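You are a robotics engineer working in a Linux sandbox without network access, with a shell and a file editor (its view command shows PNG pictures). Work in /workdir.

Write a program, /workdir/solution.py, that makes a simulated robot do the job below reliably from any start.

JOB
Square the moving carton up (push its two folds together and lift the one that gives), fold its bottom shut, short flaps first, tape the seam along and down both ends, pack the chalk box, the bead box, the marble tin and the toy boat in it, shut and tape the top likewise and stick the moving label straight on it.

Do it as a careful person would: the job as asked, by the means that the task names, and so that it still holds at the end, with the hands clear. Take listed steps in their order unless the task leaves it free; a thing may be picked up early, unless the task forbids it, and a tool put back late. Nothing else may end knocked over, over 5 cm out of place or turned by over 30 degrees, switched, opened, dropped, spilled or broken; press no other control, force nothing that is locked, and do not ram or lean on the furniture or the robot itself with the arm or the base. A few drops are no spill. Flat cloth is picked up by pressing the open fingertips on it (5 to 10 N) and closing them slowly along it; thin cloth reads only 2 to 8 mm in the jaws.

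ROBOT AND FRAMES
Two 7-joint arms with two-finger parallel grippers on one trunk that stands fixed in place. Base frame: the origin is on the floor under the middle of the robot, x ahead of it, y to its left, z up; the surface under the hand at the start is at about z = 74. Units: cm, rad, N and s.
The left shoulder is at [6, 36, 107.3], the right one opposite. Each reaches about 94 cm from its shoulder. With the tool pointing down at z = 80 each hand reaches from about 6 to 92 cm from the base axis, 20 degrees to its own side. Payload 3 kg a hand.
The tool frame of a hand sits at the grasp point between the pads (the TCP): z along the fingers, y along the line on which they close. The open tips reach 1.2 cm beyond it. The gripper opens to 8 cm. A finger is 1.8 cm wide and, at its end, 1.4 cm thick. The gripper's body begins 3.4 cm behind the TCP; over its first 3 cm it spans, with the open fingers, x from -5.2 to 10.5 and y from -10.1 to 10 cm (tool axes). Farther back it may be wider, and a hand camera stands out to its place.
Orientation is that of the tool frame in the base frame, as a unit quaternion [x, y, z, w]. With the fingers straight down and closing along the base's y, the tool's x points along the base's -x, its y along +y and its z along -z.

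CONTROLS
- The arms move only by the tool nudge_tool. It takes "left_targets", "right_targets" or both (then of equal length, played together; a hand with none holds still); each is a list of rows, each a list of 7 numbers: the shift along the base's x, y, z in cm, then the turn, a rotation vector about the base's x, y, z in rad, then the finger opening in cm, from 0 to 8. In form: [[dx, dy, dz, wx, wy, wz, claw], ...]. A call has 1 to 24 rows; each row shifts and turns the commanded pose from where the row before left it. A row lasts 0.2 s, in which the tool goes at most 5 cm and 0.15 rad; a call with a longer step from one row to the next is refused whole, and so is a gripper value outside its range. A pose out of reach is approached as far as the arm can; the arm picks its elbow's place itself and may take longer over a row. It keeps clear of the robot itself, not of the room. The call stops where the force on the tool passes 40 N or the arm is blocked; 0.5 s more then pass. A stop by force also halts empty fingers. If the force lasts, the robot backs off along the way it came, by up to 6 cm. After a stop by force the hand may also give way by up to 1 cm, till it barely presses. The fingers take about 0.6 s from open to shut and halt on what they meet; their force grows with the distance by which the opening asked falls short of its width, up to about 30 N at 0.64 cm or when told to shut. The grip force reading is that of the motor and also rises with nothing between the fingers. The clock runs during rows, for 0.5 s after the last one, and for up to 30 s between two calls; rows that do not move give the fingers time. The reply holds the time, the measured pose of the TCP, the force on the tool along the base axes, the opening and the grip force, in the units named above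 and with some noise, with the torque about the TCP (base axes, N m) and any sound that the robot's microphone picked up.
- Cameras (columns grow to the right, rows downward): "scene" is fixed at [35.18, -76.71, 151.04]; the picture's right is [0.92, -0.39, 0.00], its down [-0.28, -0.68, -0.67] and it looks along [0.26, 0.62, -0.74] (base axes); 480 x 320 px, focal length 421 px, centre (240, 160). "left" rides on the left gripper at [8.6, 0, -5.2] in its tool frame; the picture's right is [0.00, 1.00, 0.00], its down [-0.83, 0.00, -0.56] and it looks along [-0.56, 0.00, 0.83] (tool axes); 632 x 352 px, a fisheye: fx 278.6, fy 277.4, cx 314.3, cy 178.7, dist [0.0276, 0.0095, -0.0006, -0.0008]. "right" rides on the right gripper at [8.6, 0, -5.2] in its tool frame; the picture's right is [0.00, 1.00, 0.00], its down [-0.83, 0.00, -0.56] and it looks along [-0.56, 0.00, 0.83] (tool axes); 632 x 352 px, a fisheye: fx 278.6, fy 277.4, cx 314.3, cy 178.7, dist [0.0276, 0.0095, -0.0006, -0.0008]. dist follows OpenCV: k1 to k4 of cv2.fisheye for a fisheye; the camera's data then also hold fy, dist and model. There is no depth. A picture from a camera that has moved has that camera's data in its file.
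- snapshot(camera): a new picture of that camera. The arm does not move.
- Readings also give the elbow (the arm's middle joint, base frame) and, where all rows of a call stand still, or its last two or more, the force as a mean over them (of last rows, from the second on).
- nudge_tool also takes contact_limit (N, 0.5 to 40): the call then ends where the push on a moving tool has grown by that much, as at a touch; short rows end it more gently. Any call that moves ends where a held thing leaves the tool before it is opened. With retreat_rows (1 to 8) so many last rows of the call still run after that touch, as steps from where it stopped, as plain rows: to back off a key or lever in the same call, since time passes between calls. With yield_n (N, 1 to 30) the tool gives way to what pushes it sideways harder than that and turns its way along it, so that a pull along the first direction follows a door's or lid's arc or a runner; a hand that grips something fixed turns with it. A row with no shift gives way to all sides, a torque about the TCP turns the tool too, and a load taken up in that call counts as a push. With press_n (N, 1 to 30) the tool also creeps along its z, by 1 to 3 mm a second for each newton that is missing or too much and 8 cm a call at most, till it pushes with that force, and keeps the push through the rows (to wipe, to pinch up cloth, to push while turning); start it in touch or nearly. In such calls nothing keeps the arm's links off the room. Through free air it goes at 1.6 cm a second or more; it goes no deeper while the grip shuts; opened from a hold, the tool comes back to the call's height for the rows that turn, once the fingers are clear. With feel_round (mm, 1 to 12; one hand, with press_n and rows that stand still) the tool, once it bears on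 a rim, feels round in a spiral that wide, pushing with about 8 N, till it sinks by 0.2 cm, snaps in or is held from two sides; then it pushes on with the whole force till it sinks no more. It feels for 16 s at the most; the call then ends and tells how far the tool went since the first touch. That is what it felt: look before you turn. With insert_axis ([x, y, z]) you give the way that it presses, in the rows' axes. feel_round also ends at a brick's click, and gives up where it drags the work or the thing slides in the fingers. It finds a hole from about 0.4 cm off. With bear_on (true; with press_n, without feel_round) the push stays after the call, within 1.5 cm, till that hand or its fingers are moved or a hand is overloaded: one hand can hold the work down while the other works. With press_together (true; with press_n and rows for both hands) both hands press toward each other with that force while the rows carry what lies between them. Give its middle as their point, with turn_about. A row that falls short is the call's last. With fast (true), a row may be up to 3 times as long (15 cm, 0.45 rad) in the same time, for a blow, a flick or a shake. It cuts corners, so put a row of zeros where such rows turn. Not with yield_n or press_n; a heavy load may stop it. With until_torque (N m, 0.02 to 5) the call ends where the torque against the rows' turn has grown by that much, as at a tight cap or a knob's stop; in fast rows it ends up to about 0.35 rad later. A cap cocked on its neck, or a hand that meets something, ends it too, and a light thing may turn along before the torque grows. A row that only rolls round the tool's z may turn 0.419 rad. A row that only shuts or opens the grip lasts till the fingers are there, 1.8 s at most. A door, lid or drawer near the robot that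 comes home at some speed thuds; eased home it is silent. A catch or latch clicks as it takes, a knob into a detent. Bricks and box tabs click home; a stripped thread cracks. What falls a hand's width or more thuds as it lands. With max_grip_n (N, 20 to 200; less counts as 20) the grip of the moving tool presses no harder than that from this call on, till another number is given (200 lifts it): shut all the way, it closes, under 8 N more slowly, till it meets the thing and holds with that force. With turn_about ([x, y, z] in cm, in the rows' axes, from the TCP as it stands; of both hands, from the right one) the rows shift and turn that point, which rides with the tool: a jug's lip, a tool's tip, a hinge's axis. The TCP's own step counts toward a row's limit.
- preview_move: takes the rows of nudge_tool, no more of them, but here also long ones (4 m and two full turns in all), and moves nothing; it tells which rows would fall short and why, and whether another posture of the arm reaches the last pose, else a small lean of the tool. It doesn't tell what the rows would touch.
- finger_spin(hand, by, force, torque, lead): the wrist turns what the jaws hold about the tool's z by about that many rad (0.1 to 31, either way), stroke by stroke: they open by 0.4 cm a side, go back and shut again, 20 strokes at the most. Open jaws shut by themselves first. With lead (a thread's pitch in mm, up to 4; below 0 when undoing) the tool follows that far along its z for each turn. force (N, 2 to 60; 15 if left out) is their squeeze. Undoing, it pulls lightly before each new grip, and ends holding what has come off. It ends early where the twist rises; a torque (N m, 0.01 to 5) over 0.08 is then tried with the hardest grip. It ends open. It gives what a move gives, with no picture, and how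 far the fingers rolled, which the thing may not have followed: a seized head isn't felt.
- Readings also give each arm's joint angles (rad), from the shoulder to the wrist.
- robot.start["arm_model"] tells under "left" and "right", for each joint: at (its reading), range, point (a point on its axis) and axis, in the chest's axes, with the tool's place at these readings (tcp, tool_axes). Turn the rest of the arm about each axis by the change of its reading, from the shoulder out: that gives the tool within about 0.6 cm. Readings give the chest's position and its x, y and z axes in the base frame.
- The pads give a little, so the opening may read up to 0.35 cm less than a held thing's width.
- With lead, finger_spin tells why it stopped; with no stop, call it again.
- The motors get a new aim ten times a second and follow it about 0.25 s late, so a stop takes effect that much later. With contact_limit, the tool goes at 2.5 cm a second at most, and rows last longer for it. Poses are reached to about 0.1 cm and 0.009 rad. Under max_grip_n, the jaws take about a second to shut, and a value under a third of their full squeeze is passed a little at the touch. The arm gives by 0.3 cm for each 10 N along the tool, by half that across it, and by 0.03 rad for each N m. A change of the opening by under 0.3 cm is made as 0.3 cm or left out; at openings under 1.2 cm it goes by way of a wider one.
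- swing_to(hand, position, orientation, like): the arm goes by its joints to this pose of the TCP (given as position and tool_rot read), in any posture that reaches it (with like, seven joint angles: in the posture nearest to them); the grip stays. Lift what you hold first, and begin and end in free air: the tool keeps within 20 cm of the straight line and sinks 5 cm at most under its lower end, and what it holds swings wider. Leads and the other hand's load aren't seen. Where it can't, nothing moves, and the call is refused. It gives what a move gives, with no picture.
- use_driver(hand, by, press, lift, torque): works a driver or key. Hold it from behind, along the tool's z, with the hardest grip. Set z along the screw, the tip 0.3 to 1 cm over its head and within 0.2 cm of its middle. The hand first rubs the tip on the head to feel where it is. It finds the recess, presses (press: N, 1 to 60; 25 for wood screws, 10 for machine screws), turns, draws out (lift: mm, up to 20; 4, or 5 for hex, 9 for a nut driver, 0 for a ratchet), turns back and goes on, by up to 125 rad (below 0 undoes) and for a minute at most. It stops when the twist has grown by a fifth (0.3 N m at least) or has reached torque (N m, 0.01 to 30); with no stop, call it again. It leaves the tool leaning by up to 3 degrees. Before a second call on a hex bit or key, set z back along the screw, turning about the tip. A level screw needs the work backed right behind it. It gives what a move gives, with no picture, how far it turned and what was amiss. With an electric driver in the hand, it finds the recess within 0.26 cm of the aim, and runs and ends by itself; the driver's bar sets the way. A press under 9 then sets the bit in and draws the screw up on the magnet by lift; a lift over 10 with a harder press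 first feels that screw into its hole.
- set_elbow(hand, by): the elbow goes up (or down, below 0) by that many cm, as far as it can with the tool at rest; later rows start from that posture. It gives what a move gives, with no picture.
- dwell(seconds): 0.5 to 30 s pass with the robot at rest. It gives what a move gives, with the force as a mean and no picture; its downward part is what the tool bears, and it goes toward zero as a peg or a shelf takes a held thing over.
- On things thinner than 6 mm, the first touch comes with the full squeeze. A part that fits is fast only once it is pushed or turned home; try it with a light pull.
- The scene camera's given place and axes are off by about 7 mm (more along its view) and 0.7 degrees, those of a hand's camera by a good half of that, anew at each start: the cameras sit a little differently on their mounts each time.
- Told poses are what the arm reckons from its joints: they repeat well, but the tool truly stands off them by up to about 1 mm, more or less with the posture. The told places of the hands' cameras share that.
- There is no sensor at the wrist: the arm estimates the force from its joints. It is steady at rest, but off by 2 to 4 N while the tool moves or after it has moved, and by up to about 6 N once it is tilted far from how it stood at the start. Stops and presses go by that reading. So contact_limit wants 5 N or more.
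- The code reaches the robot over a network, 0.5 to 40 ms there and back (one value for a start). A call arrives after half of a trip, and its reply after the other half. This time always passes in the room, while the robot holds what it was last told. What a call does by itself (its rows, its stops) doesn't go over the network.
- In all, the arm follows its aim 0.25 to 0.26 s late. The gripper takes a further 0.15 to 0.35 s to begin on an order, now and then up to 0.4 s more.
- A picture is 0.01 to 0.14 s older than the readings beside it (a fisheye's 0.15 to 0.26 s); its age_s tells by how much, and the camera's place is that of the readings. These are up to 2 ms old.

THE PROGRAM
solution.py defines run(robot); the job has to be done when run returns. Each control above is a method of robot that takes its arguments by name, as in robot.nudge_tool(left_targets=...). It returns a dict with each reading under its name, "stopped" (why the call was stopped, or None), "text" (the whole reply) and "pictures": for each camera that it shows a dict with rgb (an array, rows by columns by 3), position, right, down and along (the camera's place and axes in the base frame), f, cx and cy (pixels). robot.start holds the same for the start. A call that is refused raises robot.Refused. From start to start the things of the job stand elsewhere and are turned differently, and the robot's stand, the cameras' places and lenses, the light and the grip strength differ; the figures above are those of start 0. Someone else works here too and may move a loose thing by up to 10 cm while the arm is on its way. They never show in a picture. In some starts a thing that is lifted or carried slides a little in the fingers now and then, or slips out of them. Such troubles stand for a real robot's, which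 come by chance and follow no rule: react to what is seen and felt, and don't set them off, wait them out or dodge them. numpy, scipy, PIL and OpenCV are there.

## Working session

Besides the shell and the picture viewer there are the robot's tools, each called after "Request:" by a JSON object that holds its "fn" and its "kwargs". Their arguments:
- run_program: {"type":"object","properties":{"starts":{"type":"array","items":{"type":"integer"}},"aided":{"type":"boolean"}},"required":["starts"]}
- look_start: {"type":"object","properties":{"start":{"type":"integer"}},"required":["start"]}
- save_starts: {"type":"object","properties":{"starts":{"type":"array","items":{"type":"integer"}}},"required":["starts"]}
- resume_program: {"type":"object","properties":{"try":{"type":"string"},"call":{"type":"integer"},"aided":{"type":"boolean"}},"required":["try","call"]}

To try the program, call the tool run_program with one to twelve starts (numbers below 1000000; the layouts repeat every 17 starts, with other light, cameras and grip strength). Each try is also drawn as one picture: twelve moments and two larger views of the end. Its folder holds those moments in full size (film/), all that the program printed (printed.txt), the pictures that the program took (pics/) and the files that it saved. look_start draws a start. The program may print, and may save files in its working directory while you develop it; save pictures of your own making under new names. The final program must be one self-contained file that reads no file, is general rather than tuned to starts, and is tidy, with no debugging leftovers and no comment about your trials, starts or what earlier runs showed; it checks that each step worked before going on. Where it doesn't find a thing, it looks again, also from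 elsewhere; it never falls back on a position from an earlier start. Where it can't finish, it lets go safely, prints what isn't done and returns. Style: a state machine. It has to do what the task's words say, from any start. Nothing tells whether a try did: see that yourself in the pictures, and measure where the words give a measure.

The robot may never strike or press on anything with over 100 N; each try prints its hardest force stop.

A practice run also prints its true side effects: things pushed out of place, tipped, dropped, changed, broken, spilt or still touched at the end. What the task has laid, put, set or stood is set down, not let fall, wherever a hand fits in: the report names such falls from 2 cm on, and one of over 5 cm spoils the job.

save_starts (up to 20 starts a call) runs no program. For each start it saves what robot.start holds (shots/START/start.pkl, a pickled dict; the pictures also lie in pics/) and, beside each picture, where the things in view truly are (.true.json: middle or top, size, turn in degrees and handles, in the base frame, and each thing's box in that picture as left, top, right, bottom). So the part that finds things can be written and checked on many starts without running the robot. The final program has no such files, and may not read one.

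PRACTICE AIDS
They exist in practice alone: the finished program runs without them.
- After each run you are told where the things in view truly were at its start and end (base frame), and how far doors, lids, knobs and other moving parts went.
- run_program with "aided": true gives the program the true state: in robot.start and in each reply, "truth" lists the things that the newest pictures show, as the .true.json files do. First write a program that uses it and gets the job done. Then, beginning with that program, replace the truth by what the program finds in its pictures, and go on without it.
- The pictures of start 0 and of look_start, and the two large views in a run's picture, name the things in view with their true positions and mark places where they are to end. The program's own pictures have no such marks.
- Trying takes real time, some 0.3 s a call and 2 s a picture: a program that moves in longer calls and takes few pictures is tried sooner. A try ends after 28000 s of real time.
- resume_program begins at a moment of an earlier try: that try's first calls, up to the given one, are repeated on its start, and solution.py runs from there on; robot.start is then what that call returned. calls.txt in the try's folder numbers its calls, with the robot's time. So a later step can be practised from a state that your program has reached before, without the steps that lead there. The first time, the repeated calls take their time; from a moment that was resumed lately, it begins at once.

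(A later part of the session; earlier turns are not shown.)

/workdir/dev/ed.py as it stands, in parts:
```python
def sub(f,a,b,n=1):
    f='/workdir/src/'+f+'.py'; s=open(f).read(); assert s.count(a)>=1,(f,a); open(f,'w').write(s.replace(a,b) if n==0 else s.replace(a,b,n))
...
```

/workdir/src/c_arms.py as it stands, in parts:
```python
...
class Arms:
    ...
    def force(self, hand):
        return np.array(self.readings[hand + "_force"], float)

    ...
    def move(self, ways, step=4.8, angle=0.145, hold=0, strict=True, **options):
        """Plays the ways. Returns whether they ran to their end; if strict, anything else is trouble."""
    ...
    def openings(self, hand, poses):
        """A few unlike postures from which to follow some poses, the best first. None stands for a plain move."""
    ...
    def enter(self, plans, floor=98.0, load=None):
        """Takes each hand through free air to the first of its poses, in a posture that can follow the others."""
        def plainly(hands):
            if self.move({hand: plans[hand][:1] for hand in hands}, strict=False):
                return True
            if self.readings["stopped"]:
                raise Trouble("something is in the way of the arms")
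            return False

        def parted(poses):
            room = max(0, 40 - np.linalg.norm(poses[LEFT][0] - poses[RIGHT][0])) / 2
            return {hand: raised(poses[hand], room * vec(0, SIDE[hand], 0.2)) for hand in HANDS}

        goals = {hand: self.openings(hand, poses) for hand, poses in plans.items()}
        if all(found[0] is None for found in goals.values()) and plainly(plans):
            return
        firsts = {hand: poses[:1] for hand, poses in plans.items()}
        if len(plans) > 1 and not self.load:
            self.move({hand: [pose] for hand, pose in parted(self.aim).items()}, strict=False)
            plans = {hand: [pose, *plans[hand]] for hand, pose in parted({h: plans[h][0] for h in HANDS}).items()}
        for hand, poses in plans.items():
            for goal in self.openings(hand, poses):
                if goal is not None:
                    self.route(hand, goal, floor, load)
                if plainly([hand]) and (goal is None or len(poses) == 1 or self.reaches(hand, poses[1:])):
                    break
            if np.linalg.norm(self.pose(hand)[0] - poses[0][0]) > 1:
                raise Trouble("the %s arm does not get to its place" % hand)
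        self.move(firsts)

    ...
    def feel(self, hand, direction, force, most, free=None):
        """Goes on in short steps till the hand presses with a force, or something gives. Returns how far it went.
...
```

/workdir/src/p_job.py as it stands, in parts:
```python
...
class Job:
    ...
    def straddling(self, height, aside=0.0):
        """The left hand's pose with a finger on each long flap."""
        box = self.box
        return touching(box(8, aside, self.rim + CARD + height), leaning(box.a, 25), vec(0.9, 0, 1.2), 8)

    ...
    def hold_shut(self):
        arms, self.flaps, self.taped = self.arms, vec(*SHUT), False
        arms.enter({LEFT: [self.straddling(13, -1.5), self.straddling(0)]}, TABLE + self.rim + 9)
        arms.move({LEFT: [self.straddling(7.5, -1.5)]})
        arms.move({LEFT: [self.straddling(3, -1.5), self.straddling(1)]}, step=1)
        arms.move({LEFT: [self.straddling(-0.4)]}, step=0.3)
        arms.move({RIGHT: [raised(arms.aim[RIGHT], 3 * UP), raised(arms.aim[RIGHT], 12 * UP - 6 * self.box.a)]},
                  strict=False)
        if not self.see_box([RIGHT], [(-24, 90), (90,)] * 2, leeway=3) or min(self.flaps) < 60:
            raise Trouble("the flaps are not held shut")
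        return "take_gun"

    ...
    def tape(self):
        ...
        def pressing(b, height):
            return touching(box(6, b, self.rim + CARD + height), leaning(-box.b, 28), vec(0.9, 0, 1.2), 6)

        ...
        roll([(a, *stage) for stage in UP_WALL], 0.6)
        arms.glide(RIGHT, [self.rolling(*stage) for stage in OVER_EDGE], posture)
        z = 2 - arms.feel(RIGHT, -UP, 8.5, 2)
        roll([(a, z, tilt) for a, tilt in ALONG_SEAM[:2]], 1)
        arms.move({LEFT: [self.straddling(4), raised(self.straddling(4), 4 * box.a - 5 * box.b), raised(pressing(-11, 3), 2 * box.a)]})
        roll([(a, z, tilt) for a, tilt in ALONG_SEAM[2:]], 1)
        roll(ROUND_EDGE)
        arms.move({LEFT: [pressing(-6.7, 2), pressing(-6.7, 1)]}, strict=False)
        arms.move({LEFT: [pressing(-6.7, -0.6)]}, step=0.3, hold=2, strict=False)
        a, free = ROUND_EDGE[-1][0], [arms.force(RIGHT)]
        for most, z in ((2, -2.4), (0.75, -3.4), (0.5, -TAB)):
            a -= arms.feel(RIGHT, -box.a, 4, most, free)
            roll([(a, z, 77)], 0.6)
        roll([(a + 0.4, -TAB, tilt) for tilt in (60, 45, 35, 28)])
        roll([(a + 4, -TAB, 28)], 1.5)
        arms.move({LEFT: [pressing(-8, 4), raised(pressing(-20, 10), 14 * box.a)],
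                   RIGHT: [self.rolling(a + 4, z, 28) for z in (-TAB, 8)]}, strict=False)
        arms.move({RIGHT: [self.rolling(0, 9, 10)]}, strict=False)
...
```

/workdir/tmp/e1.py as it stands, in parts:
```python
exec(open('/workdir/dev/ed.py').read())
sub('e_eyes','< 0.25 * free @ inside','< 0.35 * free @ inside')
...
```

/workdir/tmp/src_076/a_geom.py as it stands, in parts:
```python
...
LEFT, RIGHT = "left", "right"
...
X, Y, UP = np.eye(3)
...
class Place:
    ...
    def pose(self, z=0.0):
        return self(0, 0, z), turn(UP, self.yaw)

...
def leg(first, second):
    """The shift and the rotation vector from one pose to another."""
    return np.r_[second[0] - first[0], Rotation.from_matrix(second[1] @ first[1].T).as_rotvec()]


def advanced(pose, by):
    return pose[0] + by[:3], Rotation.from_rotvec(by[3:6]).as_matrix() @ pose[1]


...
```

```bash
cd /workdir && cat src/e_eyes.py
```

```text
# ---------------------------------------------------------------- finding things

class Eyes:
    def __init__(self, arms):
        self.arms = arms
        self.cameras = {hand: Camera() for hand in HANDS}
        self.first, self.newest, self.boards = [], [], {}

    def look(self, hands=HANDS):
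        at = {hand: (*self.arms.pose(hand), self.arms.opening(hand)) for hand in HANDS}
        self.newest = [View(self.cameras[hand], self.arms.picture(hand), at[hand], at[OTHER[hand]]) for hand in hands]
        return self.newest

    def seek(self, hands, find):
        """Finds something in new pictures. Where it does not show, the hands look again from other places."""
        home = {hand: self.arms.aim[hand] for hand in hands}
        for shift in ((-4, 3, 4), (4, -3, 9), (-6, -5, 14), None):
            try:
                return find(self.look(hands))
            except Trouble:
                if shift is None:
                    raise
                self.arms.move({hand: [raised(home[hand], shift)] for hand in hands}, strict=False)

    def layout(self, views):
        """Fits of the flat carton and of the boards on either side of it."""
        fits = []
        for shape, colour, size, side in ((flat_carton, "card", (37, 25), 0), (board, "yellow", (35, 30), 1),
                                          (board, "brown", (35, 30), -1)):
            area = (fits[0].place(0, 0, 1) + vec(3, 37 * side, 0), 36) if side else (vec(65, 0, TABLE + 1), 72)
            place, filled = find_patch(views, colour, size, *area, 0.6)
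            if filled < 0.15:
                raise Trouble("nothing %s is in view" % colour)
            ways = [Fit(shape, colour, views, place.moved(yaw=yaw).values, (9, 9, 30), 1) for yaw in (0, 90)]
            fits.append(max(ways, key=lambda fit: settle([fit], (10, 6)).agreement))
        return fits

    @staticmethod
    def by_slots(flat, views):
        """The flat carton's place, headed away from the fold that is nearer to its upper slots."""
        def darkness(place):
            points = np.array([[place(a - 3.5, side * b, 1) for a in np.arange(-2, 2.1, 0.2)]
                               for side in (-1, 1) for b in np.arange(6, 12, 0.5)])
            light = np.concatenate([view.sample(view.tint[..., 2], at)[view.sample(view.free, at).min(1) > 0.9]
                                    for view, at in ((view, view.project(points)) for view in views)])
            return np.mean(np.median(light, 1) - light.min(1)) if len(light) else 0.15

        return max((flat, flat.moved(yaw=180)), key=darkness).facing(-90, 360)

    def survey(self):
        self.first = self.look()
        return self.layout(self.first)[0].place

    def calibrate(self):
        """Looks a second time with the hands turned, which shows how the cameras sit on their mounts."""
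        views = self.first + self.look()
        fits = self.layout(views)
        settle(fits, (6, 4, 4), list(self.cameras.values()))
        flat, yellow, brown = (fit.place for fit in fits)
        if min(fit.agreement for fit in fits) < 0.5 or fits[0].agreement < 0.7:
            raise Trouble("the views of the table disagree")
        if abs(yellow.x - brown.x) > 14 or min(yellow.y - flat.y, flat.y - brown.y) < 24:
            raise Trouble("the boards are not seen beside the carton")
        self.boards = {"yellow": yellow, "brown": brown}
        return self.by_slots(flat, views)

    def front(self):
        return self.boards["brown"].x - 17.5

    def lane(self):
        """The free stretch of y between the near halves of the boards."""
        rim = np.array([(17.5 * a, 15 * b) for s in np.linspace(-1, 1, 40) for t in (-1, 1) for a, b in ((s, t), (t, s))])
        brown, yellow = (np.array([self.boards[name](*p) for p in rim]) for name in ("brown", "yellow"))
        return brown[brown[:, 0] < self.front() + 18, 1].max(), yellow[yellow[:, 0] < self.front() + 18, 1].min()

    @staticmethod
    def locate(what, shape, colour, views, guesses, spread, enough=0.6, choices=()):
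        """Fits a shape where it is expected or, failing that, round there. Its last values may have choices."""
        fits = []
        for reach, swing in ((0, 0), (3, 10), (12, 40)):
            for values in guesses:
                fit = Fit(shape, colour, views, values, spread)
                fits.append(settle([fit.search(reach, swing) if reach else fit]))
                for which, some in enumerate(choices, len(values) - len(choices)):
                    fit.sweep(which, some)
                if choices:
                    settle([fit])
            best = max(fits, key=lambda fit: fit.agreement)
            if best.agreement > enough + 0.1:
                break
        if best.agreement < enough:
            raise Trouble("the %s is not where it should be" % what)
        return best

    def confirm(self, what, hands, shape, colour, values, spread=()):
        """A last look before the touch, in case someone has moved the thing."""
        fit = settle([Fit(shape, colour, self.look(hands), values, (1, 1, 3, *spread), 0.4)])
        if fit.agreement < 0.25 or np.hypot(*(fit.values - values)[:2]) > 1.3:
            raise Trouble("the %s is no longer where it was" % what)

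    @staticmethod
    def either_way(what, shape, colour, views, patch, offset, enough):
        """Fits a small level shape whose origin lies an offset ahead of a patch, which may be headed either way."""
        fits = [Fit(shape, colour, views, way.moved(a=offset).values, (3, 3, 15), 0.4)
                for way in (patch, patch.moved(yaw=180))]
        best = max((settle([fit.search(1.6, 15)]) for fit in fits), key=lambda fit: fit.support)
        if best.agreement < enough:
            raise Trouble("the %s is not in view" % what)
        return best

    def lying(self, hands, fold):
        """The place of the lying carton's left fold, and how far it is open."""
        def find(views):
            fit = self.locate("carton", lying_carton, "card", views, [(*fold.values, shear) for shear in (2, 20, 46)],
                              (5, 5, 15, 5))
            if len(hands) > 1:
                self.boards["yellow"] = self.locate("toys' board", board, "yellow", views, [self.boards["yellow"].values],
                                                    (3, 3, 5), 0.4).place
            return fit.place, fit.values[3]

        return self.seek(hands, find)

    def box(self, hands, bottom_up, guesses, choices=()):
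        """The place of the standing carton, the angle between its walls and the angles of its upper flaps."""
        fit = self.seek(hands, lambda views: self.locate("carton", partial(standing_carton, bottom_up), "card", views,
                                                         guesses, (3, 3, 10, 10, *[15] * 4), 0.55, choices))
        return fit.place, fit.values[3], fit.values[4:]

    def untaped(self, box, top):
        """The parts of the shut carton where the colour over the seam does not stand out from the card beside it."""
        def taped(point):
            def stands_out(view):
                pixels = view.project(point + np.outer((-4, 4, -0.9, 0.9), box.b))
                tints = view.sample(view.tint, pixels) * vec(2, 1, 0.5)
                return view.sample(view.free, pixels).min() * np.linalg.norm(tints[2:] - tints[:2], axis=1).min() > 0.07

            return any(stands_out(view) for view, side in zip(self.newest, SIDE.values())
                       if side * box.local(point)[0] > -11)

        parts = {"seam": [box(a, 0, top) for a in steps(-10, 10, 1)]}
        parts.update({hand + " end": [box(side * (11 + CARD), 0, top - z) for z in steps(1.4, 3.6, 0.2)]
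                      for hand, side in SIDE.items()})
        return [name for name, points in parts.items() if np.mean([taped(point) for point in points]) < 0.7]

    def floor(self, place):
        """The height of what a thing at a place lies on."""
        return BOARD * any((np.abs(board.local(place())[:2]) < (18, 15.5)).all() for board in self.boards.values())

    def gun_height(self, place):
        return self.floor(place.moved(a=6)) + GUN_HEIGHT

    def gun(self, around, reach):
        def find(views):
            handle, _ = find_patch(views, "red", (13, 2.6), around(0, 0, BOARD + GUN_HEIGHT + 1), reach, 0.4)
            gun = self.either_way("tape gun", partial(level, GUN, BOARD + GUN_HEIGHT), "red", views, handle, 3.9, 0.6).place
            return self.locate("tape gun", partial(level, GUN, self.gun_height(gun)), "red", views, [gun.values],
                               (3, 3, 15), 0.4).place

        return self.seek([RIGHT], find)

    def gun_in_hand(self):
        """The gun's pose in the right hand's axes: it can slide along the pads and turn between them."""
        def held(along, up, pitch):
            return compose(inverse(GUN_GRIP), (vec(along, 0, up), turn(Y, pitch)))

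        hand, views = self.arms.pose(RIGHT), self.look([RIGHT])
        fits = [Fit(lambda *slip: posed(HUB, compose(hand, held(*slip))), "red", views, (0, 0, pitch),
                    (2, 0.25, 10), 0.25) for pitch in (0, -14, 14)]
        fit = max(fits, key=lambda fit: settle([fit], (40, 20, 8, 4)).agreement - abs(fit.prior[2]) / 200)
        if fit.agreement < 0.25:
            raise Trouble("the tape gun is not seen in the hand")
        return held(*fit.values)

    def toy(self, toy, around, reach):
        def find(views):
            patch, _ = find_patch(views, toy.colour, toy.size, around(0, 0, BOARD + toy.grip), reach, 0.3, False)
            return self.either_way(toy.name, partial(level, toy.slabs, self.floor(patch)), toy.colour, views, patch, 0,
                                   0.5).place

        return self.seek([LEFT], find)

    def confirm_toy(self, toy, place):
        """From near by, the toy's walls mirror the board, so the area of its colour tells more than its outline."""
        view, = self.look([LEFT])
        pixels = grid(vec(*view.centre, 0), 200, 170, 4)[..., :2].reshape(-1, 2)
        inside, free = covered(view, level(toy.slabs, self.floor(place), *place.values), pixels), view.sample(view.free, pixels)
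        if (view.sample(view.like(toy.colour), pixels) * free) @ (2 * inside - 1) < 0.35 * free @ inside:
            raise Trouble("the %s is no longer where it was" % toy.name)

    def packed(self, toy, box):
        """Whether the toy shows inside the carton."""
        place, filled = find_patch(self.look([LEFT]), toy.colour, (3, 2.5), box(0, 0, 4), 14, 0.4, False)
        return filled > 0.4 and (np.abs(box.local(place())[:2]) < (11, 7.5)).all()

    def label(self, hand, around, height):
        """The place of the label that lies flat at a height."""
        def find(views):
            band, _ = find_patch(views, "green", (2.8, 7.6), around(0, 0, height), 20, 0.3, False)
            return self.either_way("label", partial(level, LABEL, height), "label", views, band, -4.3, 0.55).place

        return self.seek([hand], find)

    def label_in_hand(self):
        """The label's pose in the right hand's axes."""
        def held(along, aside, twist):
            return compose(inverse(LABEL_GRIP), (vec(along, aside, 0), turn(UP, twist)))

        hand = self.arms.pose(RIGHT)
        fit = Fit(lambda *slip: posed(posed(BAND, (0 * X, turn(Y, slip[3]))), compose(hand, held(*slip[:3]))), "green",
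                  self.look([LEFT]), (0, 0, 0, 9), (1, 2, 15, 4), 0.25)
        if settle([fit], (40, 20, 8, 4)).agreement < 0.5:
            raise Trouble("the label is not seen in the hand")
        return held(*fit.values[:3])
```

```bash
cd /workdir && cp -r src tmp/src_077b && grep -n "def advanced" -A8 src/a_geom.py && grep -n "def leg" -A6 src/a_geom.py && cat > tmp/e.py <<'E'
exec(open('/workdir/dev/ed.py').read())
sub('c_arms','''        goals = {hand: self.openings(hand, poses) for hand, poses in plans.items()}
''','''        for hand in plans:      # early stops leave the reckoned aim a little off the robot's own, which shows in free air
            self.aim[hand] = advanced(self.aim[hand], leg(self.aim[hand], self.pose(hand)) / 2)
        goals = {hand: self.openings(hand, poses) for hand, poses in plans.items()}
''')
sub('p_job','''        arms.move({LEFT: [self.straddling(7.5, -1.5)]})
''','''        arms.move({LEFT: [self.straddling(7.5, -1.5)]})
        free = [arms.force(LEFT)]
''')
sub('p_job','''        arms.move({LEFT: [self.straddling(-0.4)]}, step=0.3)
''','''        arms.move({LEFT: [self.straddling(-0.4)]}, step=0.3)
        arms.feel(LEFT, -UP, 6, 0.5, free)
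''')
sub('p_job','''        arms.move({LEFT: [pressing(-6.7, -0.6)]}, step=0.3, hold=2, strict=False)
''','''        free = [arms.force(LEFT)]
        arms.move({LEFT: [pressing(-6.7, -0.6)]}, step=0.3, hold=2, strict=False)
        arms.feel(LEFT, -UP, 7, 0.5, free)
''')
E
python3 tmp/e.py && python3 dev/mk.py && python3 -c "import solution" && cat dev/main.py dev/mk.py dev/final.py
```

```text
133:def advanced(pose, by):
134-    return pose[0] + by[:3], Rotation.from_rotvec(by[3:6]).as_matrix() @ pose[1]
135-
136-
137-def pieces(by, step, angle):
138-    return max(1, int(np.ceil(max(np.linalg.norm(by[:3]) / step, np.linalg.norm(by[3:]) / angle) - 1e-6)))
139-
140-
141-def dense(poses, step, angle):
128:def leg(first, second):
129-    """The shift and the rotation vector from one pose to another."""
130-    return np.r_[second[0] - first[0], Rotation.from_matrix(second[1] @ first[1].T).as_rotvec()]
131-
132-
133-def advanced(pose, by):
134-    return pose[0] + by[:3], Rotation.from_rotvec(by[3:6]).as_matrix() @ pose[1]

RENAME={'find_toy':'take_toy'}
def run(robot):
    import base64
    job=Job(robot); state='survey'
    for t in robot.start.get('truth') or []: TRUTH[t['name']]=dict(t,n=0)
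    if CHECK:
        ck=pickle.loads(base64.b64decode(CHECK)); state=ck['state']; NCALL[0]=ck['n']; TRUTH.update(ck['truth'])
        un=lambda v:Place(*v[1:]) if isinstance(v,tuple) and len(v)==4 and isinstance(v[0],str) and v[0]=='Place' else {k:un(x) for k,x in v.items()} if isinstance(v,dict) else v
        job.__dict__.update(un(ck['job'])); job.visits=Counter(job.visits); job.arms.load,job.arms.lost=ck.get('load',(None,None)); job.toys=[t for t in TOYS if t.name in ck.get('toys',[t.name])]; state=RENAME.get(state,state); job.arms.aim,job.arms.claw=ck['aim'],ck['claw']; [job.eyes.cameras[h].__dict__.update(ck['cams'][h]) for h in HANDS]; job.eyes.__dict__.update(un(ck['eyes']))
    else: pickle.dump(robot.start,open('start.pkl','wb'))
    pk=lambda v:('Place',v.x,v.y,v.yaw) if isinstance(v,Place) else {k:pk(x) for k,x in v.items() if k not in('arms','eyes','toys')} if isinstance(v,dict) else v
    while state:
        STATE[0]=state; log('==',state,NCALL[0],'%.0fs'%job.arms.readings['t'])
        pickle.dump(dict(toys=[t.name for t in job.toys],state=state,n=NCALL[0],truth=TRUTH,job=pk(job.__dict__),cams={h:c.__dict__ for h,c in job.eyes.cameras.items()},eyes=pk({k:v for k,v in job.eyes.__dict__.items() if k not in('cameras','first','fits','newest')}),aim=job.arms.aim,load=(job.arms.load,job.arms.lost),claw=job.arms.claw),open('ck_%03d_%s.pkl'%(NCALL[0],state),'wb'))
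        if state==STOP or not hasattr(job,state): break
        try: state=job.step(state) if hasattr(job,'step') else getattr(job,state)()
        except Exception: log(traceback.format_exc()[-900:]); break
#!/usr/bin/env python3
# mk.py [stop=STATE] [from=RUN:STATE[:k]] [extra files]
import sys,glob,base64,os,py_compile
os.chdir('/workdir'); o=dict(a.split('=') for a in sys.argv[1:] if '=' in a); extra=[a for a in sys.argv[1:] if '=' not in a]
ck=''
if 'from' in o:
    r,st,*k=o['from'].split(':'); d=glob.glob('runs/%s*'%r)[0]; f=sorted(glob.glob(d+'/ck_*_%s.pkl'%st),key=lambda f:int(os.path.basename(f).split('_')[1]))[int(k[0]) if k else -1]
    ck=base64.b64encode(open(f,'rb').read()).decode(); print('resume',os.path.basename(d),int(os.path.basename(f).split('_')[1]))
src=''.join(open(f).read() for f in sorted(glob.glob('src/[a-y]_*.py'))+['src/z_dev.py']+extra+['dev/main.py'])
open('solution.py','w').write(src+'\nSTOP=%r\nCHECK=%r\n'%(o.get('stop'),ck)); py_compile.compile('solution.py',doraise=True)
#!/usr/bin/env python3
import glob,os,py_compile
os.chdir('/workdir')
src=''.join(open(f).read() for f in sorted(glob.glob('src/[a-y]_*.py')))
open('solution.py','w').write(src+'''

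def run(robot):
    job, state = Job(robot), "survey"
    while state:
        state = job.step(state)
'''); py_compile.compile('solution.py',doraise=True)
```

Request:
{"fn": "run_program", "kwargs": {"starts": [315,316,317,318,319,320,321,322,323,324,325,326], "aided": true}}

```text
start 315: the program ran to its end; ended at 714 s after 544 calls; force stops 0; side effects: none; picture: runs/078_start315/film.png
truly, at the start (base frame, cm): moving carton middle [51.9, -3.7, 74.2], turned -13.0 degrees; chalk box middle [47.4, 18.8, 76.4], turned -3.0 degrees; moving carton inside top [50.9, -8.1, 81.8], turned -13.0 degrees; bead box middle [68.4, 27.4, 76.8], turned -3.0 degrees; marble tin middle [58.2, 27.1, 76.8], turned -90.0 degrees; toy boat middle [63.0, 18.4, 77.0], turned -4.0 degrees; moving label middle [67.0, -53.0, 82.6], turned -89.0 degrees; small yellow play board middle [56.9, 28.5, 74.5], turned -90.0 degrees; moving carton back bottom flap middle [64.5, -15.8, 75.1], turned to 0.0 degrees (shut 90.0, open 0.0); moving carton left top flap middle [50.4, 5.3, 74.8], turned to 0.0 degrees (shut 90.0, open 0.0); red tape gun middle [59.7, -36.7, 78.0], turned 1.0 degrees; moving carton right bottom flap middle [68.0, -16.2, 74.4], turned to -0.0 degrees (shut 90.0, open 0.0); moving carton front top flap middle [53.9, 4.9, 74.2], turned to 0.0 degrees (shut 90.0, open 0.0); moving carton front bottom flap middle [49.9, -12.4, 74.2], turned to 0.0 degrees (shut 90.0, open 0.0); moving carton back wall middle [66.5, -7.1, 75.1], turned to 178.0 degrees (shut 90.0, open 0.0); moving carton left bottom flap middle [46.6, -11.2, 74.8], turned to 0.0 degrees (shut 90.0, open 0.0)
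truly, at the end (base frame, cm): moving carton middle [64.5, -6.7, 79.2], turned -60.0 degrees; moving label middle [55.2, -12.7, 84.6], turned 30.0 degrees; moving carton right top flap middle [61.6, -17.2, 83.9], turned to 89.7 degrees (shut 90.0, open 0.0); moving carton left top flap middle [54.4, -4.3, 83.9], turned to 89.7 degrees (shut 90.0, open 0.0); moving carton back top flap middle [54.8, -13.0, 84.4], turned to 89.1 degrees (shut 90.0, open 0.0); moving carton front top flap middle [61.2, -8.6, 84.4], turned to 89.3 degrees (shut 90.0, open 0.0); moving carton right wall middle [63.6, -20.5, 79.2], turned to 87.6 degrees (shut 90.0, open 0.0); moving carton left wall middle [52.4, -1.1, 79.2], turned to 87.6 degrees (shut 90.0, open 0.0); moving carton back wall middle [51.5, -14.9, 79.2], turned to 92.4 degrees (shut 90.0, open 0.0); red tape gun middle [59.4, -36.5, 78.0], turned 2.0 degrees; small brown play board middle [60.1, -45.3, 74.5], turned -89.0 degrees; label feeder middle [69.8, -53.0, 78.8], turned -89.0 degrees; small yellow play board middle [57.4, 29.3, 74.5], turned -92.0 degrees
truly, parts that move: moving carton back bottom flap turns from 90 (shut) to 0 (open) degrees: 0 at the start, -27.3 to 90.3 on the way, 90 at the end; moving carton left top flap turns from 90 (shut) to 0 (open) degrees: 0 at the start, -122.4 to 92.2 on the way, 89.7 at the end; moving carton right bottom flap turns from 90 (shut) to 0 (open) degrees: -0 at the start, -1.5 to 96.1 on the way, 89.7 at the end; moving carton front top flap turns from 90 (shut) to 0 (open) degrees: 0 at the start, -122.8 to 89.4 on the way, 89.3 at the end; moving carton front bottom flap turns from 90 (shut) to 0 (open) degrees: 0 at the start, -27.8 to 90.2 on the way, 90 at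 the end; moving carton back wall turns from 90 (shut) to 0 (open) degrees: 178 at the start, 74.1 to 178 on the way, 92.4 at the end; moving carton left bottom flap turns from 90 (shut) to 0 (open) degrees: 0 at the start, -1.5 to 96.2 on the way, 89.7 at the end; moving carton left wall turns from 90 (shut) to 0 (open) degrees: 2 at the start, 2 to 105.9 on the way, 87.6 at the end

start 316: the program ran to its end; ended at 762 s after 578 calls; force stops 0; side effects: none; picture: runs/078_start316/film.png
truly, at the start (base frame, cm): moving carton middle [66.1, 11.4, 74.2], turned -84.0 degrees; chalk box middle [54.6, 59.0, 76.4], turned -103.0 degrees; moving carton inside top [61.6, 10.9, 81.8], turned -84.0 degrees; bead box middle [59.3, 36.8, 76.8], turned -103.0 degrees; marble tin middle [60.8, 46.9, 76.8], turned 170.0 degrees; toy boat middle [51.5, 43.7, 77.0], turned -104.0 degrees; moving label middle [72.8, -40.4, 82.6], turned -86.0 degrees; moving carton back bottom flap middle [58.8, -4.5, 75.1], turned to 0.0 degrees (shut 90.0, open 0.0); moving carton back wall middle [67.7, -3.6, 75.1], turned to 178.0 degrees (shut 90.0, open 0.0); moving carton front bottom flap middle [57.2, 10.4, 74.2], turned to 0.0 degrees (shut 90.0, open 0.0); moving carton left bottom flap middle [57.3, 14.0, 74.8], turned to 0.0 degrees (shut 90.0, open 0.0); moving carton back top flap middle [76.5, -2.6, 75.1], turned to 0.0 degrees (shut 90.0, open 0.0); moving carton left wall middle [65.7, 14.8, 74.8], turned to 2.0 degrees (shut 90.0, open 0.0); red tape gun middle [64.5, -24.6, 78.0], turned 4.0 degrees; moving carton front top flap middle [74.9, 12.3, 74.2], turned to 0.0 degrees (shut 90.0, open 0.0); moving carton left top flap middle [74.2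, 15.7, 74.8], turned to 0.0 degrees (shut 90.0, open 0.0)
truly, at the end (base frame, cm): moving carton middle [64.1, 4.0, 79.2], turned -52.0 degrees; moving label middle [55.8, -3.5, 84.5], turned 38.0 degrees; moving carton left top flap middle [53.8, 4.9, 83.9], turned to 89.7 degrees (shut 90.0, open 0.0); moving carton right top flap middle [62.7, -6.9, 83.9], turned to 89.7 degrees (shut 90.0, open 0.0); moving carton front top flap middle [61.1, 1.6, 84.3], turned to 90.0 degrees (shut 90.0, open 0.0); moving carton back top flap middle [55.4, -3.7, 84.3], turned to 89.9 degrees (shut 90.0, open 0.0); moving carton right wall middle [65.2, -9.8, 79.2], turned to 87.5 degrees (shut 90.0, open 0.0); moving carton left wall middle [51.3, 7.7, 79.2], turned to 87.5 degrees (shut 90.0, open 0.0); moving carton back wall middle [52.4, -6.0, 79.2], turned to 92.5 degrees (shut 90.0, open 0.0); red tape gun middle [64.2, -24.4, 78.0], turned 4.0 degrees; small brown play board middle [65.5, -33.2, 74.5], turned -86.0 degrees; label feeder middle [75.8, -40.2, 78.8], turned -86.0 degrees
truly, parts that move: moving carton back bottom flap turns from 90 (shut) to 0 (open) degrees: 0 at the start, -27.7 to 90.1 on the way, 90 at the end; moving carton back wall turns from 90 (shut) to 0 (open) degrees: 178 at the start, 76 to 178 on the way, 92.5 at the end; moving carton front bottom flap turns from 90 (shut) to 0 (open) degrees: 0 at the start, -27.8 to 90.1 on the way, 90 at the end; moving carton left bottom flap turns from 90 (shut) to 0 (open) degrees: 0 at the start, -1 to 95.5 on the way, 89.7 at the end; moving carton back top flap turns from 90 (shut) to 0 (open) degrees: 0 at the start, -127.2 to 90.1 on the way, 89.9 at the end; moving carton left wall turns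 from 90 (shut) to 0 (open) degrees: 2 at the start, 2 to 104 on the way, 87.5 at the end; moving carton front top flap turns from 90 (shut) to 0 (open) degrees: 0 at the start, -122 to 90.1 on the way, 90 at the end; moving carton left top flap turns from 90 (shut) to 0 (open) degrees: 0 at the start, -121.8 to 93.5 on the way, 89.7 at the end
In take_toy: the bead box is no longer where it was
In pack_toy: what was held has slipped out

start 317: the program ran to its end; ended at 835 s after 620 calls; force stops 0; side effects: none; picture: runs/078_start317/film.png
truly, at the start (base frame, cm): moving carton middle [61.1, -1.2, 74.2], turned -90.0 degrees; chalk box middle [52.5, 17.3, 76.4], turned -3.0 degrees; moving carton inside top [56.6, -1.1, 81.8], turned -90.0 degrees; bead box middle [73.5, 26.0, 76.8], turned -3.0 degrees; marble tin middle [63.3, 25.6, 76.8], turned -90.0 degrees; toy boat middle [68.1, 17.0, 77.0], turned -4.0 degrees; moving label middle [68.7, -52.1, 82.6], turned -93.0 degrees; small yellow play board middle [62.0, 27.0, 74.5], turned -90.0 degrees; red tape gun middle [62.3, -35.4, 78.0], turned -3.0 degrees; moving carton left bottom flap middle [52.6, 2.4, 74.8], turned to 0.0 degrees (shut 90.0, open 0.0); moving carton back wall middle [61.0, -16.2, 75.1], turned to 178.0 degrees (shut 90.0, open 0.0); moving carton back bottom flap middle [52.1, -16.1, 75.1], turned to 0.0 degrees (shut 90.0, open 0.0); moving carton back top flap middle [69.9, -16.2, 75.1], turned to 0.0 degrees (shut 90.0, open 0.0); moving carton left wall middle [61.1, 2.3, 74.8], turned to 2.0 degrees (shut 90.0, open 0.0); small brown play board middle [62.1, -44.0, 74.5], turned -93.0 degrees; moving carton front bottom flap middle [52.2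, -1.1, 74.2], turned to 0.0 degrees (shut 90.0, open 0.0)
truly, at the end (base frame, cm): moving carton middle [64.5, -6.6, 79.2], turned -61.0 degrees; moving label middle [55.1, -12.4, 84.5], turned 29.0 degrees; moving carton right top flap middle [61.5, -17.1, 83.9], turned to 89.7 degrees (shut 90.0, open 0.0); moving carton left top flap middle [54.5, -4.2, 83.9], turned to 89.7 degrees (shut 90.0, open 0.0); moving carton back top flap middle [54.8, -12.8, 84.3], turned to 89.7 degrees (shut 90.0, open 0.0); moving carton front top flap middle [61.2, -8.5, 84.3], turned to 89.9 degrees (shut 90.0, open 0.0); moving carton right wall middle [63.5, -20.4, 79.2], turned to 87.4 degrees (shut 90.0, open 0.0); moving carton left wall middle [52.5, -0.9, 79.2], turned to 87.4 degrees (shut 90.0, open 0.0); moving carton back wall middle [51.5, -14.7, 79.2], turned to 92.6 degrees (shut 90.0, open 0.0); red tape gun middle [62.0, -36.1, 78.0], turned -1.0 degrees; small brown play board middle [62.1, -44.0, 74.5], turned -93.0 degrees; label feeder middle [71.3, -52.2, 78.8], turned -93.0 degrees
truly, parts that move: moving carton left bottom flap turns from 90 (shut) to 0 (open) degrees: 0 at the start, -1.4 to 95.9 on the way, 89.7 at the end; moving carton back wall turns from 90 (shut) to 0 (open) degrees: 178 at the start, 72.8 to 178 on the way, 92.6 at the end; moving carton back bottom flap turns from 90 (shut) to 0 (open) degrees: 0 at the start, -26.8 to 90.3 on the way, 90 at the end; moving carton back top flap turns from 90 (shut) to 0 (open) degrees: 0 at the start, -126.4 to 90 on the way, 89.7 at the end; moving carton left wall turns from 90 (shut) to 0 (open) degrees: 2 at the start, 2 to 107.2 on the way, 87.4 at the end; moving carton front bottom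 flap turns from 90 (shut) to 0 (open) degrees: 0 at the start, -29.7 to 90.3 on the way, 90 at the end; moving carton front top flap turns from 90 (shut) to 0 (open) degrees: 0 at the start, -122.3 to 90.2 on the way, 89.9 at the end; moving carton left top flap turns from 90 (shut) to 0 (open) degrees: 0 at the start, -123.2 to 99.2 on the way, 89.7 at the end
No tape is seen on the carton's left end

start 318: the program ran to its end; ended at 730 s after 554 calls; force stops 0; side effects: none; picture: runs/078_start318/film.png
truly, at the start (base frame, cm): moving carton middle [56.5, 1.3, 74.2], turned -95.0 degrees; chalk box middle [52.5, 22.3, 76.4], turned -3.0 degrees; moving carton inside top [52.0, 1.7, 81.8], turned -95.0 degrees; bead box middle [73.5, 31.0, 76.8], turned -3.0 degrees; marble tin middle [63.3, 30.6, 76.8], turned -90.0 degrees; toy boat middle [68.1, 22.0, 77.0], turned -4.0 degrees; moving label middle [70.0, -49.1, 82.6], turned -88.0 degrees; moving carton back wall middle [55.1, -13.7, 75.1], turned to 178.0 degrees (shut 90.0, open 0.0); moving carton back top flap middle [64.0, -14.5, 75.1], turned to 0.0 degrees (shut 90.0, open 0.0); moving carton back bottom flap middle [46.3, -12.9, 75.1], turned to 0.0 degrees (shut 90.0, open 0.0); red tape gun middle [62.3, -32.9, 78.0], turned 2.0 degrees; small yellow play board middle [62.0, 32.0, 74.5], turned -90.0 degrees; moving carton front top flap middle [65.3, 0.5, 74.2], turned to 0.0 degrees (shut 90.0, open 0.0); moving carton left wall middle [56.8, 4.8, 74.8], turned to 2.0 degrees (shut 90.0, open 0.0); moving carton left top flap middle [65.2, 4.0, 74.8], turned to 0.0 degrees (shut 90.0, open 0.0); moving carton front bottom flap middle [47.6, 2.1, 74.2], turned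 to 0.0 degrees (shut 90.0, open 0.0)
truly, at the end (base frame, cm): moving carton middle [65.0, -5.2, 79.2], turned -57.0 degrees; moving label middle [56.1, -11.8, 84.5], turned 33.0 degrees; moving carton left top flap middle [54.9, -3.4, 83.9], turned to 89.8 degrees (shut 90.0, open 0.0); moving carton right top flap middle [62.7, -15.9, 83.9], turned to 89.8 degrees (shut 90.0, open 0.0); moving carton front top flap middle [61.8, -7.3, 84.3], turned to 90.2 degrees (shut 90.0, open 0.0); moving carton back top flap middle [55.7, -12.0, 84.3], turned to 90.1 degrees (shut 90.0, open 0.0); moving carton left wall middle [52.7, -0.3, 79.2], turned to 87.5 degrees (shut 90.0, open 0.0); moving carton right wall middle [64.8, -19.1, 79.2], turned to 87.5 degrees (shut 90.0, open 0.0); moving carton back wall middle [52.5, -14.1, 79.2], turned to 92.5 degrees (shut 90.0, open 0.0); red tape gun middle [62.2, -32.8, 78.0], turned 2.0 degrees; small brown play board middle [62.9, -41.5, 74.5], turned -88.0 degrees; label feeder middle [72.8, -48.9, 78.8], turned -88.0 degrees; moving carton leaflet middle [93.3, 0.6, 87.3], turned -94.0 degrees
truly, parts that move: moving carton back wall turns from 90 (shut) to 0 (open) degrees: 178 at the start, 75.2 to 178 on the way, 92.5 at the end; moving carton back top flap turns from 90 (shut) to 0 (open) degrees: 0 at the start, -125.8 to 90.3 on the way, 90.1 at the end; moving carton back bottom flap turns from 90 (shut) to 0 (open) degrees: 0 at the start, -28.1 to 90.1 on the way, 90 at the end; moving carton front top flap turns from 90 (shut) to 0 (open) degrees: 0 at the start, -122.3 to 90.3 on the way, 90.2 at the end; moving carton left wall turns from 90 (shut) to 0 (open) degrees: 2 at the start, 2 to 104.8 on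 the way, 87.5 at the end; moving carton left top flap turns from 90 (shut) to 0 (open) degrees: 0 at the start, -123.4 to 92.3 on the way, 89.8 at the end; moving carton front bottom flap turns from 90 (shut) to 0 (open) degrees: 0 at the start, -27.4 to 90.1 on the way, 90 at the end; moving carton left bottom flap turns from 90 (shut) to 0 (open) degrees: 0 at the start, -1.5 to 96.8 on the way, 89.7 at the end
In take_toy: a move ended early (stopped in row 8 (left hand): the force on the tool changed by as much as was asked; the commanded pose now lies on the row's line, as far along as the tool got)

start 319: the program ran to its end; ended at 770 s after 572 calls; force stops 0; side effects: none; picture: runs/078_start319/film.png
truly, at the start (base frame, cm): moving carton middle [62.3, 4.7, 74.2], turned -114.0 degrees; chalk box middle [50.0, 27.3, 76.4], turned -3.0 degrees; moving carton inside top [58.3, 6.5, 81.8], turned -114.0 degrees; bead box middle [71.0, 35.9, 76.8], turned -3.0 degrees; marble tin middle [60.8, 35.5, 76.8], turned -90.0 degrees; toy boat middle [65.6, 26.9, 77.0], turned -4.0 degrees; moving label middle [72.4, -49.0, 82.6], turned -82.0 degrees; small yellow play board middle [59.5, 36.9, 74.5], turned -90.0 degrees; moving carton back top flap middle [64.3, -12.6, 75.1], turned to 0.0 degrees (shut 90.0, open 0.0); moving carton back wall middle [56.2, -9.0, 75.1], turned to 178.0 degrees (shut 90.0, open 0.0); moving carton front top flap middle [70.4, 1.1, 74.2], turned to 0.0 degrees (shut 90.0, open 0.0); moving carton left top flap middle [71.5, 4.4, 74.8], turned to 0.0 degrees (shut 90.0, open 0.0); moving carton back bottom flap middle [48.1, -5.3, 75.1], turned to 0.0 degrees (shut 90.0, open 0.0); red tape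 gun middle [63.1, -33.8, 78.0], turned 8.0 degrees; moving carton right bottom flap middle [47.0, -8.7, 74.4], turned to -0.0 degrees (shut 90.0, open 0.0); moving carton left wall middle [63.8, 7.9, 74.8], turned to 2.0 degrees (shut 90.0, open 0.0)
truly, at the end (base frame, cm): moving carton middle [64.1, 0.2, 79.2], turned -54.0 degrees; moving label middle [55.5, -6.8, 84.5], turned 36.0 degrees; moving carton left top flap middle [53.9, 1.6, 83.9], turned to 89.7 degrees (shut 90.0, open 0.0); moving carton right top flap middle [62.2, -10.6, 83.9], turned to 89.7 degrees (shut 90.0, open 0.0); moving carton front top flap middle [61.0, -2.0, 84.3], turned to 89.9 degrees (shut 90.0, open 0.0); moving carton back top flap middle [55.1, -7.0, 84.3], turned to 89.6 degrees (shut 90.0, open 0.0); moving carton right wall middle [64.6, -13.6, 79.2], turned to 87.4 degrees (shut 90.0, open 0.0); moving carton left wall middle [51.5, 4.6, 79.2], turned to 87.4 degrees (shut 90.0, open 0.0); moving carton back wall middle [52.0, -9.3, 79.2], turned to 92.6 degrees (shut 90.0, open 0.0); red tape gun middle [62.6, -33.9, 78.0], turned 7.0 degrees; small brown play board middle [64.5, -42.3, 74.5], turned -82.0 degrees
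truly, parts that move: moving carton back top flap turns from 90 (shut) to 0 (open) degrees: 0 at the start, -125.9 to 89.7 on the way, 89.6 at the end; moving carton back wall turns from 90 (shut) to 0 (open) degrees: 178 at the start, 75.3 to 178 on the way, 92.6 at the end; moving carton front top flap turns from 90 (shut) to 0 (open) degrees: 0 at the start, -123.4 to 90 on the way, 89.9 at the end; moving carton left top flap turns from 90 (shut) to 0 (open) degrees: 0 at the start, -122.3 to 92.4 on the way, 89.7 at the end; moving carton back bottom flap turns from 90 (shut) to 0 (open) degrees: 0 at the start, -27.5 to 90.2 on the way, 90 at the end; moving carton right bottom flap turns from 90 (shut) to 0 (open) degrees: -0 at the start, -1.4 to 95.3 on the way, 89.7 at the end; moving carton left wall turns from 90 (shut) to 0 (open) degrees: 2 at the start, 2 to 104.7 on the way, 87.4 at the end; moving carton front bottom flap turns from 90 (shut) to 0 (open) degrees: 0 at the start, -27.8 to 90.1 on the way, 90 at the end
In take_toy: a move ended early (stopped in row 8 (left hand): the force on the tool changed by as much as was asked; the commanded pose now lies on the row's line, as far along as the tool got)

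start 320: the program ran to its end; ended at 750 s after 565 calls; force stops 0; side effects: none; picture: runs/078_start320/film.png
truly, at the start (base frame, cm): moving carton middle [60.6, -2.2, 74.2], turned -93.0 degrees; chalk box middle [52.5, 17.3, 76.4], turned -3.0 degrees; moving carton inside top [56.1, -2.0, 81.8], turned -93.0 degrees; bead box middle [73.5, 26.0, 76.8], turned -3.0 degrees; marble tin middle [63.3, 25.6, 76.8], turned -90.0 degrees; toy boat middle [68.1, 17.0, 77.0], turned -4.0 degrees; moving label middle [70.8, -53.3, 82.6], turned -94.0 degrees; moving carton back bottom flap middle [50.8, -16.7, 75.1], turned to 0.0 degrees (shut 90.0, open 0.0); moving carton back wall middle [59.7, -17.2, 75.1], turned to 178.0 degrees (shut 90.0, open 0.0); small yellow play board middle [62.0, 27.0, 74.5], turned -90.0 degrees; red tape gun middle [64.9, -36.5, 78.0], turned -4.0 degrees; moving carton back top flap middle [68.6, -17.7, 75.1], turned to 0.0 degrees (shut 90.0, open 0.0); moving carton front bottom flap middle [51.7, -1.7, 74.2], turned to 0.0 degrees (shut 90.0, open 0.0); moving carton left bottom flap middle [52.3, 1.8, 74.8], turned to 0.0 degrees (shut 90.0, open 0.0); moving carton left wall middle [60.8, 1.3, 74.8], turned to 2.0 degrees (shut 90.0, open 0.0); small brown play board middle [64.4, -45.0, 74.5], turned -94.0 degrees
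truly, at the end (base frame, cm): moving carton middle [64.6, -6.7, 79.2], turned -60.0 degrees; moving label middle [55.4, -12.7, 84.5], turned 30.0 degrees; moving carton left top flap middle [54.6, -4.5, 83.9], turned to 89.7 degrees (shut 90.0, open 0.0); moving carton right top flap middle [61.7, -17.3, 83.9], turned to 89.7 degrees (shut 90.0, open 0.0); moving carton back top flap middle [55.0, -13.1, 84.3], turned to 89.7 degrees (shut 90.0, open 0.0); moving carton front top flap middle [61.3, -8.7, 84.3], turned to 89.8 degrees (shut 90.0, open 0.0); moving carton left wall middle [52.5, -1.2, 79.2], turned to 87.4 degrees (shut 90.0, open 0.0); moving carton right wall middle [63.8, -20.6, 79.2], turned to 87.4 degrees (shut 90.0, open 0.0); moving carton back wall middle [51.7, -15.0, 79.2], turned to 92.6 degrees (shut 90.0, open 0.0); red tape gun middle [64.5, -36.2, 78.0], turned -5.0 degrees; small brown play board middle [64.4, -45.0, 74.5], turned -94.0 degrees; label feeder middle [73.4, -53.5, 78.8], turned -94.0 degrees; moving carton leaflet middle [94.4, 0.8, 87.3], turned -80.0 degrees
truly, parts that move: moving carton back bottom flap turns from 90 (shut) to 0 (open) degrees: 0 at the start, -27.5 to 90.3 on the way, 90 at the end; moving carton back wall turns from 90 (shut) to 0 (open) degrees: 178 at the start, 76.3 to 178 on the way, 92.6 at the end; moving carton back top flap turns from 90 (shut) to 0 (open) degrees: 0 at the start, -125.7 to 89.8 on the way, 89.7 at the end; moving carton front bottom flap turns from 90 (shut) to 0 (open) degrees: 0 at the start, -27.6 to 90.3 on the way, 90 at the end; moving carton left bottom flap turns from 90 (shut) to 0 (open) degrees: 0 at the start, -1.4 to 96 on the way, 89.7 at the end; moving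 carton left wall turns from 90 (shut) to 0 (open) degrees: 2 at the start, 2 to 103.7 on the way, 87.4 at the end; moving carton left top flap turns from 90 (shut) to 0 (open) degrees: 0 at the start, -121.9 to 93.4 on the way, 89.7 at the end; moving carton front top flap turns from 90 (shut) to 0 (open) degrees: 0 at the start, -123.2 to 89.9 on the way, 89.8 at the end
In take_toy: what was held has slipped out

start 321: the program ran to its end; ended at 720 s after 545 calls; force stops 0; side effects: none; picture: runs/078_start321/film.png
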